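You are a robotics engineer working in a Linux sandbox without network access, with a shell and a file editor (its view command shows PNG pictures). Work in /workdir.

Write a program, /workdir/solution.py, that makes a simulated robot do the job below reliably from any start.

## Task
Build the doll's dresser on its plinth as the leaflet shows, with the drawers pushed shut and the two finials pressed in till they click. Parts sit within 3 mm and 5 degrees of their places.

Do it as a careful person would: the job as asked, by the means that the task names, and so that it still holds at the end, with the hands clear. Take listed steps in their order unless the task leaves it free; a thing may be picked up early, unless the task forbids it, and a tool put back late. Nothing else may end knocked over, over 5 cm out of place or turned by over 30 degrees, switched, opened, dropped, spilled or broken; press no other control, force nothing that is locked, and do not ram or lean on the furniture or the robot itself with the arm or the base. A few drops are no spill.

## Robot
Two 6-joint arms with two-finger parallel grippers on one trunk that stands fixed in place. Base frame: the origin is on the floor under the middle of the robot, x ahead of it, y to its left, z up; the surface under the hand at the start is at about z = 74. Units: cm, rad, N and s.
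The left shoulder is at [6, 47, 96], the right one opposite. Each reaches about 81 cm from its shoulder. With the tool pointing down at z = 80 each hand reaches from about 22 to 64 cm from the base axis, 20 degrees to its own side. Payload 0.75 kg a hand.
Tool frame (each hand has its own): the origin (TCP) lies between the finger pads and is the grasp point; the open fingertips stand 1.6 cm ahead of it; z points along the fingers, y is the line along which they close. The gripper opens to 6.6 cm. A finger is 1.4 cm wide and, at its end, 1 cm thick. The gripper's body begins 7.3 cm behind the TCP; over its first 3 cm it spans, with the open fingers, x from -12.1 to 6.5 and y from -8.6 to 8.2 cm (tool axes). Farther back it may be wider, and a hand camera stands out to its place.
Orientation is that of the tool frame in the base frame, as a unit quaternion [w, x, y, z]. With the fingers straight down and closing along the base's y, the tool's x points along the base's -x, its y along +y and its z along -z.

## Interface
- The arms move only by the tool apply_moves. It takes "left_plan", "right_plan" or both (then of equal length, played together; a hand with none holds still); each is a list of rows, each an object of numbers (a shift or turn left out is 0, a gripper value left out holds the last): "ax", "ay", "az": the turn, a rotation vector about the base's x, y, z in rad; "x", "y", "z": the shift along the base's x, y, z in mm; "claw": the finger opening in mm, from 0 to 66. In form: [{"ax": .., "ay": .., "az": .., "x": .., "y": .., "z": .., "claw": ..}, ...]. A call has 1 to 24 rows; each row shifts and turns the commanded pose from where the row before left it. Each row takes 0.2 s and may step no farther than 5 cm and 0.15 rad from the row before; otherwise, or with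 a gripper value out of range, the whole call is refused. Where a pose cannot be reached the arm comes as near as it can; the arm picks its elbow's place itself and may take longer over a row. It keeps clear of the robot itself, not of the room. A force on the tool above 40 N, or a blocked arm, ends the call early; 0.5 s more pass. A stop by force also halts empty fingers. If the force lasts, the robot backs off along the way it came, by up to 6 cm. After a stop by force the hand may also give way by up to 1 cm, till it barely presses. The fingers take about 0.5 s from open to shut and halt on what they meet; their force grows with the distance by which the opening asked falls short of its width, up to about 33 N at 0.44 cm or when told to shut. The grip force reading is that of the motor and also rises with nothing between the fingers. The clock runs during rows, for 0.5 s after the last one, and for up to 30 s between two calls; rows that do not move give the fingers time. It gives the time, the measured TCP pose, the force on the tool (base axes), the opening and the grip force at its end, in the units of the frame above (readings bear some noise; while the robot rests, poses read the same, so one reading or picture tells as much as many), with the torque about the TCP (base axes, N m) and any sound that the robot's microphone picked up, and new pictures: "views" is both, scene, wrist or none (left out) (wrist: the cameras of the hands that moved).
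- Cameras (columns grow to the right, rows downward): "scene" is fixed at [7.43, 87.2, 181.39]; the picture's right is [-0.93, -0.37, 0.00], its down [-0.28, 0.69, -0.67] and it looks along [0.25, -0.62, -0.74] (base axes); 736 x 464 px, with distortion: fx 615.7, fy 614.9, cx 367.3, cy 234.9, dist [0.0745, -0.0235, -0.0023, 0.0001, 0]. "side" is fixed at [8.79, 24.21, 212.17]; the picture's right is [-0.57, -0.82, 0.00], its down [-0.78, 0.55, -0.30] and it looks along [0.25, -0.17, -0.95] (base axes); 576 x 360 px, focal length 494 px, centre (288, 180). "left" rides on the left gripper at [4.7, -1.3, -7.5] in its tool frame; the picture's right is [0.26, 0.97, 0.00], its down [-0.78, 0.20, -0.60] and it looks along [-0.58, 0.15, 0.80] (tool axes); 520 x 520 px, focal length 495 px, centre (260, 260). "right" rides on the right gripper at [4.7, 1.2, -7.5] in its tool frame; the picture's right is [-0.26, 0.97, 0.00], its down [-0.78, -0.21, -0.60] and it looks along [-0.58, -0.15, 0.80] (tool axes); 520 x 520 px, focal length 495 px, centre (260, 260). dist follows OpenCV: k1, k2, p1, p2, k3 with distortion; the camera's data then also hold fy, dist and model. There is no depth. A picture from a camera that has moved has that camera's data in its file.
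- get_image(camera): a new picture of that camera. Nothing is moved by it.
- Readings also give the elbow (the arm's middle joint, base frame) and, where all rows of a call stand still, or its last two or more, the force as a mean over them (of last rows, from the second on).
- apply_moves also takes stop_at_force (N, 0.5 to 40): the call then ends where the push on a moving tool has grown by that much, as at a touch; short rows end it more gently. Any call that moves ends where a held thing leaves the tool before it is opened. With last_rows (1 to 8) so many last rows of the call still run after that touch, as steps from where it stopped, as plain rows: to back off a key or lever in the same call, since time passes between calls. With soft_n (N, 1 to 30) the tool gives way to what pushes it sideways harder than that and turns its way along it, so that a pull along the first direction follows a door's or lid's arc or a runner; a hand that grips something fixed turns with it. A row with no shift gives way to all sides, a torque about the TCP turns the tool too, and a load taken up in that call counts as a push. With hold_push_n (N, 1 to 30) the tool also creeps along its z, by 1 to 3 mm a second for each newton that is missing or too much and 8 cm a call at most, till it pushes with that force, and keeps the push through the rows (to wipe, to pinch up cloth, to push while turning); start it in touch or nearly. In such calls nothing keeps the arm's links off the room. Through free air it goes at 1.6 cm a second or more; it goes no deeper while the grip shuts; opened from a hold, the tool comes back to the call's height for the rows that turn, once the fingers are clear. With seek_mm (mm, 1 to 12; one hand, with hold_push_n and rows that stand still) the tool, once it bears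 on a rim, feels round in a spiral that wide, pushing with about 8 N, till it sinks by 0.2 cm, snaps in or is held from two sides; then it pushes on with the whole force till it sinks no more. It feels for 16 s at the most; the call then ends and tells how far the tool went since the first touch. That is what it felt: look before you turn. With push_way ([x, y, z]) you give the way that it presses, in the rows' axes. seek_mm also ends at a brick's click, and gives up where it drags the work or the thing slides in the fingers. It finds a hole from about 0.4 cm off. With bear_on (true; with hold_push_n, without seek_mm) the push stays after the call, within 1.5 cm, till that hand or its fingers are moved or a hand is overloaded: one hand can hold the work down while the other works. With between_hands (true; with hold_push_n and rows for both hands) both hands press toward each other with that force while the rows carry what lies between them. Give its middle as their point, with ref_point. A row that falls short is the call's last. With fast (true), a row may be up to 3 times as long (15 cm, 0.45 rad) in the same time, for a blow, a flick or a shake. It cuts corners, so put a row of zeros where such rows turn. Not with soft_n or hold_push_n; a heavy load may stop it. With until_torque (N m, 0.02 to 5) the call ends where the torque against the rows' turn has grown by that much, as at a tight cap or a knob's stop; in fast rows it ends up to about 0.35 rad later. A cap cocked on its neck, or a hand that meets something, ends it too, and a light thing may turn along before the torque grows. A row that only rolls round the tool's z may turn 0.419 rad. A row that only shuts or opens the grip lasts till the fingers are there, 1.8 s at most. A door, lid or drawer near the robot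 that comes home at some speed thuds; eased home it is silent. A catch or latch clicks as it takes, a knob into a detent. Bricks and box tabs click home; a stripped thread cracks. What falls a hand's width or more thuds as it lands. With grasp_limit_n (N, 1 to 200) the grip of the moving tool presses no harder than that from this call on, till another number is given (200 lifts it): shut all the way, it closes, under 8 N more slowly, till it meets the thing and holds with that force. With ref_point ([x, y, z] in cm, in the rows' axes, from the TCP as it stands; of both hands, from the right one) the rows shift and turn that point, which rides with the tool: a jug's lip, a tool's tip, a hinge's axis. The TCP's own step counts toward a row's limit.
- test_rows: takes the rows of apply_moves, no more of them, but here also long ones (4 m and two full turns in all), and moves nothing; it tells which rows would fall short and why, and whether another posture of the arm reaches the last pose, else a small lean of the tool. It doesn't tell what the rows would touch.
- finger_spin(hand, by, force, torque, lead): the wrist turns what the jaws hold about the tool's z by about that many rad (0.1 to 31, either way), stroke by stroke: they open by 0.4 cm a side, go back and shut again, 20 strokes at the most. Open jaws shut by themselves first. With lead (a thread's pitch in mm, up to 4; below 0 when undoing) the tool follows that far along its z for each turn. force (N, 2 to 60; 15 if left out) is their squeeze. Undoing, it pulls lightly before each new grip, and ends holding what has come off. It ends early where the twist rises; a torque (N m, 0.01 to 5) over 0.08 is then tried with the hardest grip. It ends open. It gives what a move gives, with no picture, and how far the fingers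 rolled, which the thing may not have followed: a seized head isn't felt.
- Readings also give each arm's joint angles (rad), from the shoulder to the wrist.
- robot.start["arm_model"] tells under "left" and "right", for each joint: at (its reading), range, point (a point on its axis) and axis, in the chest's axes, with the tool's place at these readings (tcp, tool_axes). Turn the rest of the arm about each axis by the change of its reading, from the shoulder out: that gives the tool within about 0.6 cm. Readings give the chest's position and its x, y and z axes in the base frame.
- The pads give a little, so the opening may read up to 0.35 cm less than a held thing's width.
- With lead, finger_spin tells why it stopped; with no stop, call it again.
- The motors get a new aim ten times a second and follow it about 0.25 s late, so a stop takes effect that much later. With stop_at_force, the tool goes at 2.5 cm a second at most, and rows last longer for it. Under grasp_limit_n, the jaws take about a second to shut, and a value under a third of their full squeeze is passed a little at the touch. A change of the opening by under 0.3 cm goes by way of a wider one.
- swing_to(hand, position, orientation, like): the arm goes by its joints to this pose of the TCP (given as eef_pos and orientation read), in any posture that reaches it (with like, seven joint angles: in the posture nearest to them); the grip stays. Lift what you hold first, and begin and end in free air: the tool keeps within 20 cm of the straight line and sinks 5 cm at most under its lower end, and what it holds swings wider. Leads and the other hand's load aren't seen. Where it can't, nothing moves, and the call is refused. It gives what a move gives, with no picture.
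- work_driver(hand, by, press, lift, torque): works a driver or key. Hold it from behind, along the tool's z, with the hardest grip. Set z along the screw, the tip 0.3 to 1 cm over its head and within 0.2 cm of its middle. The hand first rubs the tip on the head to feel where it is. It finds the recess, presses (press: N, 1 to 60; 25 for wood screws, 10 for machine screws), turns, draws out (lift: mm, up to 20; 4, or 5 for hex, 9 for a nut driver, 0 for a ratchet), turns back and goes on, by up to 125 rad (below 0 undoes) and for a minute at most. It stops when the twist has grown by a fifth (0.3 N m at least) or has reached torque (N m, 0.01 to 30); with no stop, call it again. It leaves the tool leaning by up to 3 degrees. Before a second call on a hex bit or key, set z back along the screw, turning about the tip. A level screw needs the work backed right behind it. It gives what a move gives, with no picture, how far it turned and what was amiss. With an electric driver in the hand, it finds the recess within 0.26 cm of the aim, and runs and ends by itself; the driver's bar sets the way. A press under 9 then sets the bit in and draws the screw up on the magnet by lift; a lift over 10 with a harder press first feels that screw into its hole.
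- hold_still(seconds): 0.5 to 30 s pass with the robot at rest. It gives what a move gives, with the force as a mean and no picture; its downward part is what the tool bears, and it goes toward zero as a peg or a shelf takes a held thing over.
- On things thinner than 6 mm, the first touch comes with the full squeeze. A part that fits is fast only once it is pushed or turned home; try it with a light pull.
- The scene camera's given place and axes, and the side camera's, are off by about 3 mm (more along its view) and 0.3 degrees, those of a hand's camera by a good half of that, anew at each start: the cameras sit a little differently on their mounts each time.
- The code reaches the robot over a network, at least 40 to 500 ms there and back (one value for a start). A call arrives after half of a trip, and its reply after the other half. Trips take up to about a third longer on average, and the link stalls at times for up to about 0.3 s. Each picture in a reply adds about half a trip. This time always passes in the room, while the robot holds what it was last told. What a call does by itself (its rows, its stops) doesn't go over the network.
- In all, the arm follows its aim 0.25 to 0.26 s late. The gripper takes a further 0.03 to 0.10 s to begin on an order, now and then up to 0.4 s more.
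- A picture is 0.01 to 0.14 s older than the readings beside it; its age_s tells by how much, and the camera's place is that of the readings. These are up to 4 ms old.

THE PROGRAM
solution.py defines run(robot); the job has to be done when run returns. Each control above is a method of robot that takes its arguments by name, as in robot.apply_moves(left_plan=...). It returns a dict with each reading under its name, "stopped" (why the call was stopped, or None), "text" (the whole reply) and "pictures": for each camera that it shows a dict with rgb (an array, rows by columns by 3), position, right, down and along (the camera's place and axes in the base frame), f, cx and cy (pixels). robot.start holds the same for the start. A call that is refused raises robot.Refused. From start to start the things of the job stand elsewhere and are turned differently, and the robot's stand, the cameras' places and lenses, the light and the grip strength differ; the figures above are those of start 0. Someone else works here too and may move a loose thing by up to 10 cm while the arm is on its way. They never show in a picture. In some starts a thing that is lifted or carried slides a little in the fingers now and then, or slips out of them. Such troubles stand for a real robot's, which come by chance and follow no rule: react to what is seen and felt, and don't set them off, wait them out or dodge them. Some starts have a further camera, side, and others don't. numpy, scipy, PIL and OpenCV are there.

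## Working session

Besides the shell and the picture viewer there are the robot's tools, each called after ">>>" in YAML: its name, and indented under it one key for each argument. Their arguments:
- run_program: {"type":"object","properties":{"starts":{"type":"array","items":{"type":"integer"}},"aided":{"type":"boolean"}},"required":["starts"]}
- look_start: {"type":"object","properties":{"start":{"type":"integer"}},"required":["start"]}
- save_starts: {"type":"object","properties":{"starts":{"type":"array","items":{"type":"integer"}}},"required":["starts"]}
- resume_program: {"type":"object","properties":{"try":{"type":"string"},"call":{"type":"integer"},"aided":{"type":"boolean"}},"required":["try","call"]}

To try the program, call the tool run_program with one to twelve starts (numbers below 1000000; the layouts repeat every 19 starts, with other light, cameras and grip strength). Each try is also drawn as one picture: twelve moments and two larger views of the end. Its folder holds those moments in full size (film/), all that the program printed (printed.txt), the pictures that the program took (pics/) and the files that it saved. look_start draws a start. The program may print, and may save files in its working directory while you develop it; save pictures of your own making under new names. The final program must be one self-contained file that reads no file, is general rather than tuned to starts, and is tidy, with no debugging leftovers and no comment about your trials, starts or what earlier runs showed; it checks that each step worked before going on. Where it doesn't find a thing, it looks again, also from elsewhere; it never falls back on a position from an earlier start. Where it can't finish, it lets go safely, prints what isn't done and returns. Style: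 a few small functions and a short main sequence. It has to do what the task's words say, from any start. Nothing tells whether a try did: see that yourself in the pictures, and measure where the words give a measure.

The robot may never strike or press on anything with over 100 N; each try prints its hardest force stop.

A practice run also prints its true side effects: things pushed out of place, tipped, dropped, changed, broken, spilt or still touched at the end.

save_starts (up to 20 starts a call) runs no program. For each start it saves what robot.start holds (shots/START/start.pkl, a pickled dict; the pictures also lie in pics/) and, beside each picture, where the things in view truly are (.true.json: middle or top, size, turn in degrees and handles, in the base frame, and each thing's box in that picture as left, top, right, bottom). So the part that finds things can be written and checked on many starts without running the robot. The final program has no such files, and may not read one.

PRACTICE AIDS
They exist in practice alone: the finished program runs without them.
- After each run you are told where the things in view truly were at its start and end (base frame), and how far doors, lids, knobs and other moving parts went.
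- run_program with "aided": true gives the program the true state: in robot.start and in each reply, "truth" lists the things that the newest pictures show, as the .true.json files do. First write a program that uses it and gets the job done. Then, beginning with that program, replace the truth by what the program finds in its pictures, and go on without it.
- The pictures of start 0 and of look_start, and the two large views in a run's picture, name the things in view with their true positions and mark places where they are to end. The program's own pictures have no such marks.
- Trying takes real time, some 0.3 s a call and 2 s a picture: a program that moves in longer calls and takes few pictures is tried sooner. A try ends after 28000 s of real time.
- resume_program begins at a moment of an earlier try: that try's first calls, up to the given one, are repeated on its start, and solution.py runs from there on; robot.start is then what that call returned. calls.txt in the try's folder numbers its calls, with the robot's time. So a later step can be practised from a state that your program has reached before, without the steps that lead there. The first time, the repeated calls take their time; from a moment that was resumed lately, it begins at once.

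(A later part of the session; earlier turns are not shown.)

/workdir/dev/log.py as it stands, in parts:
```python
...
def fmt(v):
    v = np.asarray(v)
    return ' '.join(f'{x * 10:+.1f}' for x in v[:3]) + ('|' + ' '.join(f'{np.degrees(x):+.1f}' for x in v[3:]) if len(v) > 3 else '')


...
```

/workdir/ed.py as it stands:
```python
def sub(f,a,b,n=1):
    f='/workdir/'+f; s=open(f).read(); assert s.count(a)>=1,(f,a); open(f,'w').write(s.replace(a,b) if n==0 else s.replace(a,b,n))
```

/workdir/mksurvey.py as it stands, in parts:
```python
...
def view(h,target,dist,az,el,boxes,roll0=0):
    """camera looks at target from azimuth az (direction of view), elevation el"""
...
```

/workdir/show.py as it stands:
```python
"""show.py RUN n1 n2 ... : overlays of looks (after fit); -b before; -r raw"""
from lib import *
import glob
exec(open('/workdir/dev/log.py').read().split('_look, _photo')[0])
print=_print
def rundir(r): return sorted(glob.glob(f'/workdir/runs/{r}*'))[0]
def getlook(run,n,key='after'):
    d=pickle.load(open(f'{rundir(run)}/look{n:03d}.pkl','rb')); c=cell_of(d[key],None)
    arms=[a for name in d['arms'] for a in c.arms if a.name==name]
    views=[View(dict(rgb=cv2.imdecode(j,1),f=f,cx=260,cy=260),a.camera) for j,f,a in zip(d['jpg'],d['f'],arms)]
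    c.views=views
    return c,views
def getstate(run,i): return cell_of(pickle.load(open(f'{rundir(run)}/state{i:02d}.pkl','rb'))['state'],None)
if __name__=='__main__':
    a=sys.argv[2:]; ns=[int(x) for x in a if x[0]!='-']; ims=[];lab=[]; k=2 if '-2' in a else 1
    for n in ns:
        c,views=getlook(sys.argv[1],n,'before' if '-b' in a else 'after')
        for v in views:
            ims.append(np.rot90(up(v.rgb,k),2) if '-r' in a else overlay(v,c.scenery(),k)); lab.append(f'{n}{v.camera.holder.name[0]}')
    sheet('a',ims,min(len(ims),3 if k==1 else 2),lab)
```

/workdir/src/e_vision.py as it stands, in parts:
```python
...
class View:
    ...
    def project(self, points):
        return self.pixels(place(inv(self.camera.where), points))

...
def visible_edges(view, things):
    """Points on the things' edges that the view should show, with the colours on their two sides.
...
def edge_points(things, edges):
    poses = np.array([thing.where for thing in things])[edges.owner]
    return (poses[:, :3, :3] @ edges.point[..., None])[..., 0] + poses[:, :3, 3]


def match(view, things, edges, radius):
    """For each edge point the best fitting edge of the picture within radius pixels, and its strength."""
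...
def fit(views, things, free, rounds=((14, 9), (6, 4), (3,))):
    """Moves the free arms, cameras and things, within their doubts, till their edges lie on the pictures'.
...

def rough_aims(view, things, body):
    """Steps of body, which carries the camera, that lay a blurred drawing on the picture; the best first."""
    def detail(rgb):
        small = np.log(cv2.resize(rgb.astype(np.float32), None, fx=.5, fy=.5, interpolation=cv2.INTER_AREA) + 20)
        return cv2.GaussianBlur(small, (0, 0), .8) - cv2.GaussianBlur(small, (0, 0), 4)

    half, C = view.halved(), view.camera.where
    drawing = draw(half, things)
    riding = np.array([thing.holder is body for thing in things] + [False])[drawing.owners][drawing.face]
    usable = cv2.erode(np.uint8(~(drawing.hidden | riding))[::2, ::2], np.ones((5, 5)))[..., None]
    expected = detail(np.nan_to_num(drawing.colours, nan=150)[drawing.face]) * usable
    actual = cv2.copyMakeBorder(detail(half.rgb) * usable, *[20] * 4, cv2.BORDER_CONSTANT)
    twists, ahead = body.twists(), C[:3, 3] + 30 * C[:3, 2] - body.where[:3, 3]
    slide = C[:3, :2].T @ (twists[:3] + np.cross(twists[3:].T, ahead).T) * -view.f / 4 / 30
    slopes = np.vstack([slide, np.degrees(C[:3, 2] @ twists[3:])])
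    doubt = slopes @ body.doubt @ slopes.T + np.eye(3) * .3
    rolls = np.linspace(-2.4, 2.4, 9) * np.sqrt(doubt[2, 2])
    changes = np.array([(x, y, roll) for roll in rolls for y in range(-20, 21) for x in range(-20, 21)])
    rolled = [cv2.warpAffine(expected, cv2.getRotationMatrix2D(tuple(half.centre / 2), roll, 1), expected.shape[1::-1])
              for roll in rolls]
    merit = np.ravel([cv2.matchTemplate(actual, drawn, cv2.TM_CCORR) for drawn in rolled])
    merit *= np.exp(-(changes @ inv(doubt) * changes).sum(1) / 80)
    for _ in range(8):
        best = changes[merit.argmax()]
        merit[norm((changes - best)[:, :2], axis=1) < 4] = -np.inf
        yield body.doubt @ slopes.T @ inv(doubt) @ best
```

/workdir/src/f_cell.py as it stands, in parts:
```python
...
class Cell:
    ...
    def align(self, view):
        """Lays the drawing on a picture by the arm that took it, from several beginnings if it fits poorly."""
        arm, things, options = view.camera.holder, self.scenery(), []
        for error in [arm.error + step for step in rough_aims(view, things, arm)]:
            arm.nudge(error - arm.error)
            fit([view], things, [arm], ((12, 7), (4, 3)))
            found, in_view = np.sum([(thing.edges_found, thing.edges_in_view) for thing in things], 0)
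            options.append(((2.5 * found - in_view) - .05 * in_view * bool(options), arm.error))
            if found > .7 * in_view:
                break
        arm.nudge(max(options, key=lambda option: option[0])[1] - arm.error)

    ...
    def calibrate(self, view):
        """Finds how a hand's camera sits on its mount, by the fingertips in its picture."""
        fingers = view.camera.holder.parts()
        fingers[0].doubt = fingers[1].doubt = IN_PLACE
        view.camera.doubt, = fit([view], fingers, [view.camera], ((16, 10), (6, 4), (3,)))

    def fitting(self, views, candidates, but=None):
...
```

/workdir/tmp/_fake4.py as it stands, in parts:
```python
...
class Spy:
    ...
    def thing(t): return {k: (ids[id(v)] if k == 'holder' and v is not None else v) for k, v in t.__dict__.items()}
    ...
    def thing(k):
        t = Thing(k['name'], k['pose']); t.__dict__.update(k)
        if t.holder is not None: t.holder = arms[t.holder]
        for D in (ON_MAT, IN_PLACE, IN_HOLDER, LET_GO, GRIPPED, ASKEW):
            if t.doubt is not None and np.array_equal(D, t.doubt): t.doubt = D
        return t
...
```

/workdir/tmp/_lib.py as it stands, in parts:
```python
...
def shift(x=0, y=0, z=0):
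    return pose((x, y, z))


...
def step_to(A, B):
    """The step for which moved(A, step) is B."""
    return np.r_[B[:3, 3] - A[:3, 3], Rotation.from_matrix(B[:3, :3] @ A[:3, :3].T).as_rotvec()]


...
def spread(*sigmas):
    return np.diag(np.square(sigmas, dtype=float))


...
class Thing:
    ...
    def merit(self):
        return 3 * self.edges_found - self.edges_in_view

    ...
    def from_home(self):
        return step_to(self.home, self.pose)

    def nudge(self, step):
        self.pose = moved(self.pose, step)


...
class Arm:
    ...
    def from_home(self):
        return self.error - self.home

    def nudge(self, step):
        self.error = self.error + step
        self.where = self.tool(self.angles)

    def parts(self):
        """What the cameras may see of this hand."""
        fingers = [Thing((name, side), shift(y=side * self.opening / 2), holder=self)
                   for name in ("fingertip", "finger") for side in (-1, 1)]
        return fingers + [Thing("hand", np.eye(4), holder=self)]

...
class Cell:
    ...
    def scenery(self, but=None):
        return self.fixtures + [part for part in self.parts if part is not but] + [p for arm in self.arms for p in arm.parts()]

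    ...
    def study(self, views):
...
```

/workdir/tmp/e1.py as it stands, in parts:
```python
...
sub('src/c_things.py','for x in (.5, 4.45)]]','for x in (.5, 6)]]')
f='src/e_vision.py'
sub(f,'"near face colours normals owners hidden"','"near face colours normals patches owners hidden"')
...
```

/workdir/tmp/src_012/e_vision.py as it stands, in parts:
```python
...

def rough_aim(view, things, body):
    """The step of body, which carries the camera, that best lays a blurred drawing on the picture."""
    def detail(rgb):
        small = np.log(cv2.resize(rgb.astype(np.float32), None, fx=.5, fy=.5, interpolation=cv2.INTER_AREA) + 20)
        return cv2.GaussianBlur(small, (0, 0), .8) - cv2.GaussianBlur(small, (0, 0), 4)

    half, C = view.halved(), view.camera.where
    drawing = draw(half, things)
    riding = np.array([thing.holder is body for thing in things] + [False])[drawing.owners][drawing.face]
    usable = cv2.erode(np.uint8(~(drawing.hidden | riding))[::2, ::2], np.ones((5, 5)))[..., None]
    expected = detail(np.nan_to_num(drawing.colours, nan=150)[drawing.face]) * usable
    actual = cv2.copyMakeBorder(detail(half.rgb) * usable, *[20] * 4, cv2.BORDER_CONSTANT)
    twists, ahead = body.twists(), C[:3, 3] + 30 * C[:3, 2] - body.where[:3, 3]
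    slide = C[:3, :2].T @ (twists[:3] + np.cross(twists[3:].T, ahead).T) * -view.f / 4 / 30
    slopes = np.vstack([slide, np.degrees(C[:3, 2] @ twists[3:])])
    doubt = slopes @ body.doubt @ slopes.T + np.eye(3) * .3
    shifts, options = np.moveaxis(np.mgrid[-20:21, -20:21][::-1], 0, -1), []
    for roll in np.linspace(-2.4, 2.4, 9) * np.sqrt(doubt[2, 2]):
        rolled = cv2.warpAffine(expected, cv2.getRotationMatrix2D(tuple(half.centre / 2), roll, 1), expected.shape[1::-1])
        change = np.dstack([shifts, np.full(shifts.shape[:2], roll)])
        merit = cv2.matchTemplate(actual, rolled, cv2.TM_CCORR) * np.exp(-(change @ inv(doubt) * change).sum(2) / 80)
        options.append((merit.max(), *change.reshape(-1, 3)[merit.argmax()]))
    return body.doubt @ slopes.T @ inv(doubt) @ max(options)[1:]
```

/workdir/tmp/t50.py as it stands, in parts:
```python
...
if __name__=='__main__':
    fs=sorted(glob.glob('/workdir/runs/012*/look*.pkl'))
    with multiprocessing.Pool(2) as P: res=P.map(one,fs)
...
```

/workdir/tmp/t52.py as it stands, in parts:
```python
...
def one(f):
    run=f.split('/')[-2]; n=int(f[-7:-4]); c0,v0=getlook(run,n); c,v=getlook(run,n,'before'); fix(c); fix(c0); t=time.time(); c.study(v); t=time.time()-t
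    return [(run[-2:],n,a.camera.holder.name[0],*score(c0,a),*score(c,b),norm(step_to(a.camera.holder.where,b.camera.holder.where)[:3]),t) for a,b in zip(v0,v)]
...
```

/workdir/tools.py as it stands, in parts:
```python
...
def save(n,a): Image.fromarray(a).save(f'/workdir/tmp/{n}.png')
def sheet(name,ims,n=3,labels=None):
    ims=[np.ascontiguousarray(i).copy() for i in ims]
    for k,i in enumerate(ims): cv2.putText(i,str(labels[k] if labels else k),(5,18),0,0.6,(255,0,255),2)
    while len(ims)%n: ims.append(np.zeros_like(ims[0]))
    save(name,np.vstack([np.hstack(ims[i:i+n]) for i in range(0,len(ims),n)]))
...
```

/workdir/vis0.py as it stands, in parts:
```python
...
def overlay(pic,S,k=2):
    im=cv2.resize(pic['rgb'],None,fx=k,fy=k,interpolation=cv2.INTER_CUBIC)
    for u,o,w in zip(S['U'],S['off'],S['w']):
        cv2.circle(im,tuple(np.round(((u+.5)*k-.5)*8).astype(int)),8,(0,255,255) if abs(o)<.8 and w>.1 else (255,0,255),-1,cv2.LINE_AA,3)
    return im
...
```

View /workdir/tmp/a.png

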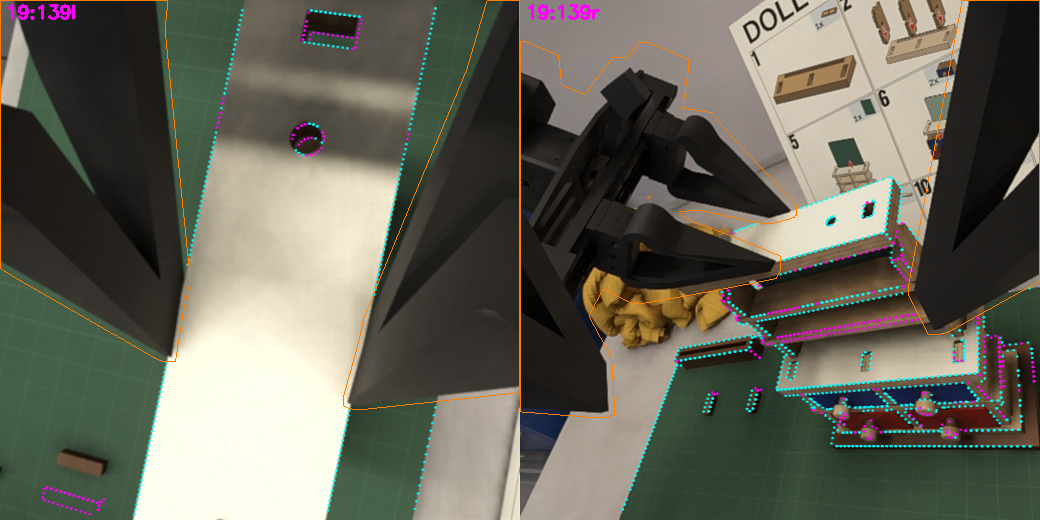

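```bash
cd /workdir && cat > tmp/t54.py <<'EOF'
import sys; sys.path.insert(0,'/workdir')
from show import *
c,views=getlook('012_start28',156,'before'); v=views[0]; arm=v.camera.holder; things=c.scenery(); T0=arm.where; e0=arm.error; R=[]
print(arm.angles, e0)
for m in c.parts:
    if m.goal is not None and norm(m.from_home()*(1,1,1,6,6,6))>.15: print(m.name,fmt(m.from_home()))
for k in range(40):
    arm.nudge(e0+dice.multivariate_normal(np.zeros(9),arm.doubt*1.5)-arm.error); fit([v],things,[arm],((20,14),(12,7),(4,3)))
    R.append((*np.sum([(t.edges_found,t.edges_in_view) for t in things],0).round(),fmt(step_to(T0,arm.where)),(arm.from_home()@inv(arm.doubt)@arm.from_home()).round(1),arm.error))
R.sort(key=lambda r:-r[0])
for r in R[:8]: print(r[:4])
arm.nudge(R[0][4]-arm.error); fit([v],things,[arm]+c.parts); print(np.sum([(t.edges_found,t.edges_in_view) for t in things],0))
save('a',overlay(v,things,2))
EOF
python3 tmp/t54.py
```

```text
[ 0.46  0.58  1.99  2.17  1.53 -0.58] [-0.01 -0.    0.    0.02  0.06 -0.06  1.09  0.76  0.49]
(np.float64(312.0), np.float64(469.0), '+0.9 -1.8 -2.8|+0.1 -0.4 -0.2', np.float64(1.8))
(np.float64(311.0), np.float64(484.0), '+0.8 -1.8 -2.8|+0.1 -0.4 -0.2', np.float64(1.6))
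(np.float64(307.0), np.float64(484.0), '+0.8 -1.7 -2.8|+0.1 -0.4 -0.2', np.float64(1.6))
(np.float64(306.0), np.float64(485.0), '+0.8 -1.8 -2.8|+0.1 -0.4 -0.2', np.float64(1.6))
(np.float64(306.0), np.float64(471.0), '+0.8 -1.7 -2.8|+0.1 -0.4 -0.2', np.float64(1.6))
(np.float64(305.0), np.float64(473.0), '+0.8 -1.8 -2.8|+0.1 -0.4 -0.2', np.float64(1.6))
(np.float64(305.0), np.float64(480.0), '+0.7 -1.7 -2.7|+0.1 -0.4 -0.1', np.float64(1.4))
(np.float64(303.0), np.float64(472.0), '+0.7 -1.7 -2.7|+0.1 -0.4 -0.1', np.float64(1.5))
[395.62 512.8 ]
```

View /workdir/tmp/a.png

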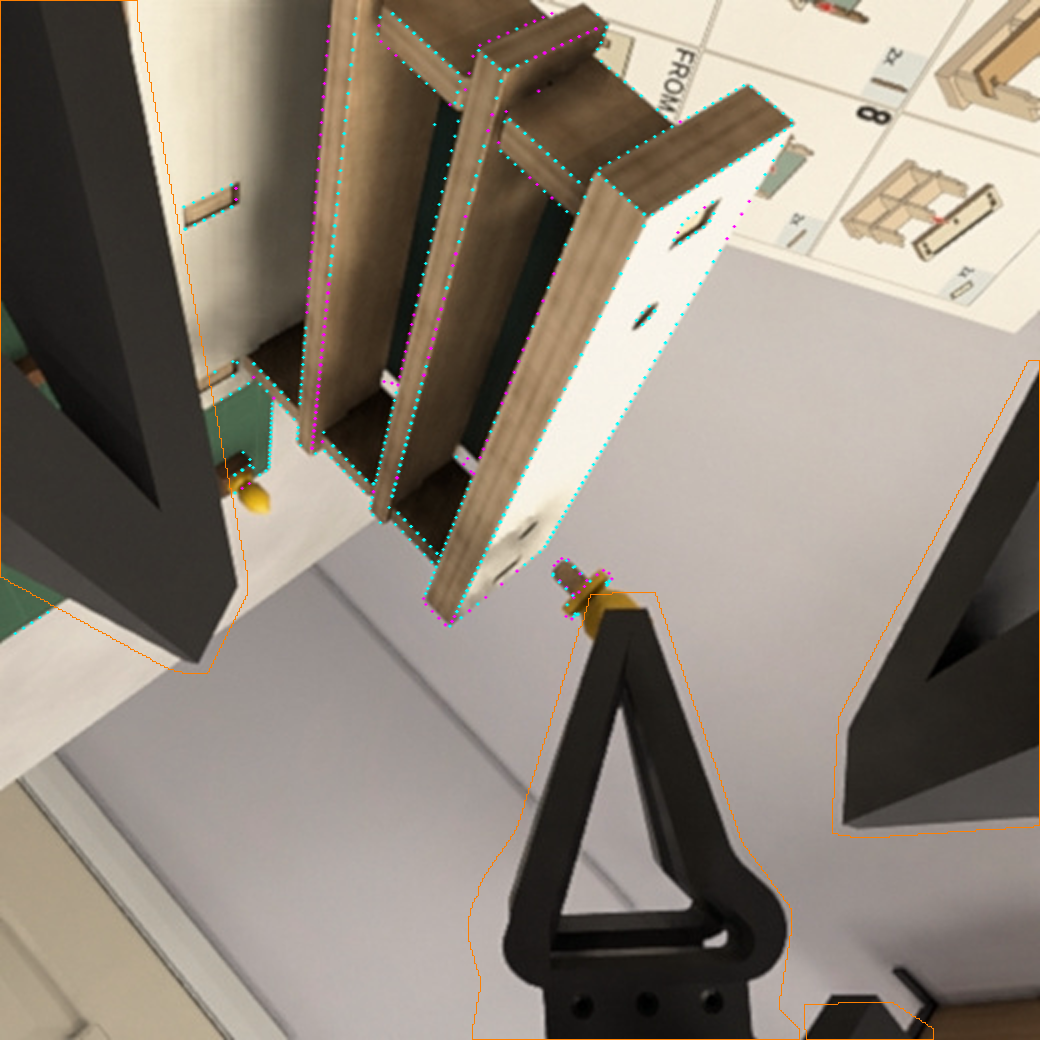

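```bash
cd /workdir && python3 - <<'EOF'
from ed import sub
f='src/e_vision.py'
sub(f,'''def rough_aims(view, things, body):
    """Steps of body, which carries the camera, that lay a blurred drawing on the picture; the best first."""''','''def rough_aim(view, things, body):
    """The step of body, which carries the camera, that best lays a blurred drawing on the picture."""''')
sub(f,'''    merit *= np.exp(-(changes @ inv(doubt) * changes).sum(1) / 80)
    for _ in range(8):
        best = changes[merit.argmax()]
        merit[norm((changes - best)[:, :2], axis=1) < 4] = -np.inf
        yield body.doubt @ slopes.T @ inv(doubt) @ best
''','''    merit *= np.exp(-(changes @ inv(doubt) * changes).sum(1) / 80)
    return body.doubt @ slopes.T @ inv(doubt) @ changes[merit.argmax()]
''')
f='src/f_cell.py'
sub(f,'''        for error in [arm.error + step for step in rough_aims(view, things, arm)]:
            arm.nudge(error - arm.error)
            fit([view], things, [arm], ((12, 7), (4, 3)))
            found, in_view = np.sum([(thing.edges_found, thing.edges_in_view) for thing in things], 0)
            options.append(((2.5 * found - in_view) - .05 * in_view * bool(options), arm.error))
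            if found > .7 * in_view:
                break
''','''        steps = [rough_aim(view, things, arm), np.zeros(9), *dice.multivariate_normal(np.zeros(9), 1.5 * arm.doubt, 10)]
        for error in arm.error + np.array(steps):
            arm.nudge(error - arm.error)
            fit([view], things, [arm], ((14, 8), (4, 3)))
            found, in_view = np.sum([(t.edges_found, t.edges_in_view) for t in things if t.holder is not arm], 0)
            options.append((2.5 * found - in_view - 2 * arm.from_home() @ inv(arm.doubt) @ arm.from_home(), arm.error))
            if found > .65 * in_view:
                break
''')
sub(f,'''        fingers = view.camera.holder.parts()
        fingers[0].doubt = fingers[1].doubt = IN_PLACE
        view.camera.doubt, = fit([view], fingers, [view.camera], ((16, 10), (6, 4), (3,)))
''','''        camera, fingers, options = view.camera, view.camera.holder.parts(), []
        fingers[0].doubt = fingers[1].doubt = IN_PLACE
        for x, y in itertools.product((0, -.25, .25), repeat=2):
            camera.pose = camera.home @ shift(x, y)
            doubt, = fit([view], fingers, [camera], ((14, 9), (6, 4), (3,)))
            options.append((fingers[0].merit + fingers[1].merit, camera.pose, doubt))
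        _, camera.pose, camera.doubt = max(options, key=lambda option: option[0])
''')
EOF
cat > tmp/t55.py <<'EOF'
import sys; sys.path.insert(0,'/workdir')
from show import *
for d in sorted(glob.glob('/workdir/runs/012*')):
    run=d.split('/')[-1]; done=set()
    for n in (1,2,3):
        c,views=getlook(run,n); v=views[0]; a=v.camera.holder
        if a.name in done: continue
        done.add(a.name); cam=a.camera; cam.pose=cam.home; cam.doubt=spread(.15, .15, .2, .003, .003, .003)
        c.calibrate(v); fingers=a.parts(); fingers[0].doubt=fingers[1].doubt=IN_PLACE
        e=visible_edges(v,fingers); t,w=match(v,fingers,e,3); m=((t-v.project(edge_points(fingers,e)))*e.normal).sum(1)
        old=[x for x in getlook(run,6)[0].arms if x.name==a.name][0].camera
        print(run[-2:],a.name[0],fmt(cam.from_home()),'old',fmt(old.from_home()),((abs(m)<1.3)&(w>.05)).sum(),len(m))
EOF
python3 tmp/t55.py; cat > tmp/t56.py <<'EOF'
import sys; sys.path.insert(0,'/workdir'); sys.path.insert(0,'/workdir/tmp')
from t52 import *
for r,n in ((28,156),(28,157),(28,47),(19,139),(19,144),(20,44),(37,17),(34,35),(37,26),(20,97),(28,155)):
    for r in one(f'/workdir/runs/012_start{r}/look{n:03d}.pkl'): print(r[0],r[1],r[2],f'{r[3]:.0f}/{r[4]:.0f} -> {r[5]:.0f}/{r[6]:.0f} moved {r[7]:.2f} t {r[8]:.1f}')
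EOF
python3 tmp/t56.py
```

```text
19 l -1.2 +1.4 -0.4|-0.0 -0.0 -0.1 old -1.2 +1.4 -0.4|+0.0 -0.0 -0.1 159 197
19 r +0.4 -2.4 +1.1|+0.1 +0.0 +0.0 old +0.4 -2.4 +1.1|+0.1 +0.0 +0.0 156 200
20 l -0.1 +0.2 +0.9|-0.0 +0.0 +0.0 old -0.1 +0.2 +0.9|-0.0 +0.0 +0.0 162 201
20 r -0.3 -2.0 +0.3|+0.0 +0.0 +0.1 old -0.3 -2.0 +0.3|+0.0 +0.0 +0.1 152 198
21 l +0.8 +1.0 -0.9|+0.0 +0.0 -0.1 old +0.8 +1.0 -0.9|+0.0 +0.0 -0.1 157 196
21 r +1.3 -0.9 +1.6|+0.1 +0.0 -0.0 old +1.3 -0.9 +1.6|+0.1 +0.0 -0.0 150 200
22 l +1.4 -1.4 -2.6|-0.0 +0.0 +0.0 old +1.4 -1.4 -2.6|+0.0 +0.0 +0.0 140 190
22 r -2.5 -0.4 +2.5|+0.0 -0.0 -0.1 old -2.5 -0.4 +2.5|+0.0 -0.0 -0.1 150 203
23 l -0.8 +0.5 +1.7|+0.0 +0.0 -0.0 old -0.8 +0.5 +1.7|+0.0 +0.0 -0.0 162 203
23 r +0.7 +1.2 -0.6|-0.0 -0.0 -0.0 old +0.7 +1.2 -0.6|-0.0 -0.0 -0.0 157 193
24 l -1.9 +1.5 +1.6|+0.0 -0.0 -0.1 old -1.9 +1.5 +1.6|+0.0 -0.0 -0.1 161 201
24 r +2.0 +1.8 -2.8|-0.0 +0.0 +0.0 old +2.0 +1.8 -2.8|-0.0 +0.0 +0.0 150 192
25 l +0.8 +1.9 +3.3|+0.0 +0.1 -0.1 old +0.2 +1.9 -0.5|-0.0 +0.0 -0.0 115 203
25 r -1.2 +0.4 -0.0|+0.0 -0.0 +0.0 old -1.2 +0.4 -0.0|+0.0 -0.0 +0.0 152 197
26 l -2.1 +0.6 +1.0|-0.0 -0.0 -0.0 old -2.1 +0.6 +1.0|-0.0 -0.0 -0.0 156 199
26 r +0.6 +1.2 +2.1|-0.1 +0.0 +0.0 old +0.7 +1.2 +2.1|-0.1 +0.0 +0.1 156 199
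28 l +0.9 -0.0 +0.2|-0.0 +0.0 +0.0 old +0.9 -0.0 +0.2|-0.0 +0.0 +0.0 158 199
28 r -3.1 +0.1 +4.1|+0.0 -0.0 -0.0 old -3.2 +0.1 +4.1|+0.0 -0.0 -0.0 157 198
34 l -1.5 +0.4 +3.0|+0.1 +0.0 -0.2 old -1.4 +0.4 +3.0|+0.1 +0.0 -0.2 154 197
34 r -1.3 +1.8 +1.1|-0.0 +0.0 +0.0 old -1.3 +1.8 +1.1|-0.0 +0.0 +0.0 153 195
35 l +2.8 -2.5 -0.1|+0.1 +0.1 -0.0 old -0.4 -0.1 +1.1|+0.0 +0.0 +0.0 164 198
35 r +0.4 -0.1 +1.6|+0.0 +0.0 -0.1 old +0.4 -0.1 +1.6|+0.0 +0.0 -0.1 165 201
37 l -2.8 +1.1 +3.0|+0.0 -0.0 -0.1 old -2.8 +1.1 +3.0|+0.0 -0.0 -0.1 168 198
37 r +1.5 -0.1 -0.7|+0.0 +0.0 -0.0 old +1.5 -0.1 -0.7|+0.0 +0.0 -0.0 154 196
28 156 l 235/452 -> 387/502 moved 0.88 t 2.1
28 156 r 159/181 -> 197/199 moved 0.17 t 2.1
28 157 l 237/483 -> 234/487 moved 0.02 t 1.9
28 157 r 57/76 -> 68/77 moved 0.01 t 1.9
28 47 l 193/368 -> 281/326 moved 0.34 t 0.4
19 139 l 212/287 -> 223/317 moved 1.31 t 3.1
19 139 r 690/851 -> 594/875 moved 0.06 t 3.1
19 144 r 174/260 -> 223/274 moved 0.10 t 0.3
20 44 l 219/525 -> 230/530 moved 0.01 t 3.1
20 44 r 439/666 -> 433/667 moved 0.00 t 3.1
37 17 l 306/396 -> 278/394 moved 0.55 t 1.7
37 17 r 728/796 -> 705/784 moved 0.02 t 1.7
34 35 l 782/944 -> 273/935 moved 0.08 t 2.3
34 35 r 495/676 -> 548/659 moved 0.19 t 2.3
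37 26 l 229/381 -> 225/330 moved 0.22 t 3.0
37 26 r 313/422 -> 258/414 moved 0.03 t 3.0
20 97 l 169/207 -> 160/190 moved 0.00 t 2.1
20 97 r 661/807 -> 659/806 moved 0.00 t 2.1
28 155 r 68/161 -> 121/164 moved 0.18 t 0.3
```

```bash
cd /workdir && cat > tmp/t57.py <<'EOF'
import sys; sys.path.insert(0,'/workdir')
from show import *
ims=[]
c,views=getlook('012_start25',1); v=views[0]; a=v.camera.holder; print(a.name,a.opening)
cam=a.camera; fingers=a.parts(); fingers[0].doubt=fingers[1].doubt=IN_PLACE
for x,y in itertools.product((0,-.25,.25),repeat=2):
    cam.pose=cam.home@shift(x,y); cam.doubt=spread(.15, .15, .2, .003, .003, .003)
    fit([v],fingers,[cam],((14,9),(6,4),(3,))); print(x,y,fmt(cam.from_home()),[(round(f.edges_found),round(f.edges_in_view)) for f in fingers[:2]])
c.calibrate(v); ims.append(overlay(v,fingers,1))
for key in (0,1):
    c,views=getlook('012_start34',35,'before' if key else 'after')
    if key: c.study(views)
    ims+= [overlay(v,c.scenery(),1) for v in views]
sheet('a',ims,3,['cal','old l','old r','new l','new r'])
EOF
python3 tmp/t57.py; grep -A3 -B6 ' look35 ' runs/012_start34/log.txt | cut -c1-200
```

```text
left 6.6
0 0 +0.0 +1.8 -1.3|-0.0 -0.0 -0.0 [(4, 13), (5, 21)]
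0 -0.25 +0.8 +1.9 +3.3|+0.0 +0.1 -0.1 [(7, 13), (6, 23)]
0 0.25 -0.2 +1.8 -2.6|-0.0 -0.0 -0.0 [(4, 13), (6, 21)]
-0.25 0 +0.2 -2.0 +0.8|+0.0 +0.0 +0.1 [(2, 13), (4, 21)]
-0.25 -0.25 +0.2 -2.1 +0.7|+0.0 +0.0 +0.1 [(2, 13), (4, 21)]
-0.25 0.25 -1.3 +1.2 +1.8|+0.0 +0.0 -0.0 [(4, 13), (4, 23)]
0.25 0 +0.8 +1.9 +3.3|+0.0 +0.0 -0.1 [(7, 13), (6, 23)]
0.25 -0.25 +0.8 +1.9 +3.3|+0.0 +0.1 -0.1 [(7, 13), (6, 23)]
0.25 0.25 +0.2 +1.9 -0.7|-0.0 +0.0 -0.0 [(4, 13), (5, 22)]
[156 331s]        r move -1.0 +10.4 -12.7 miss -0.5 -0.9 +0.9|+0.1 +0.1 -0.3 F [-15.2, -7.0, 3.8] open 6.58/0.1 
[158 336s]        r move +0.0 +0.0 +27.0 miss -0.2 -1.0 -1.8|-0.3 +0.1 -0.0 F [15.7, 5.5, -5.7] open 5.76/32.7 
[158 336s] hand_over 
[161 344s]  look34 r -1.1 -0.4 -1.6|-0.1 +0.3 +0.0 all 528/708
[161 344s]      worktop 257/380 at [-15.25  -9.84   9.87] [ 8.9 19.8 17. ] changed +2.0 +0.7 -3.0|-1.2 +3.6 -0.3 true-est +6.5 -2.6 +14.3 yaw 10 tilt 33
[161 344s] take worktop at [-15.25  -9.84   9.87] left w5.8 at [0.  0.  0.2] z[ 0.   -0.81 -0.59] cam[ 0.  -0.6  0.8]
[167 368s]  look35 l +4.5 -3.8 -0.1|-0.5 -0.8 -0.1 r -2.0 +1.6 +0.7|+0.1 -0.2 +0.5 all 1277/1620 MISSED cornice 62/213 MISSED red drawer 16/80
[167 368s]      worktop 1035/1101 at [-15.29  -9.74  10.71] [16.3 21.2 16.4] changed +5.3 -0.6 -5.8|+0.5 +7.5 -0.0 true-est -4.1 +2.4 +1.9 yaw 14 tilt 27
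[167 368s]      search ['red drawer'] -> []
[167 368s]      search ['red drawer'] -> []
```

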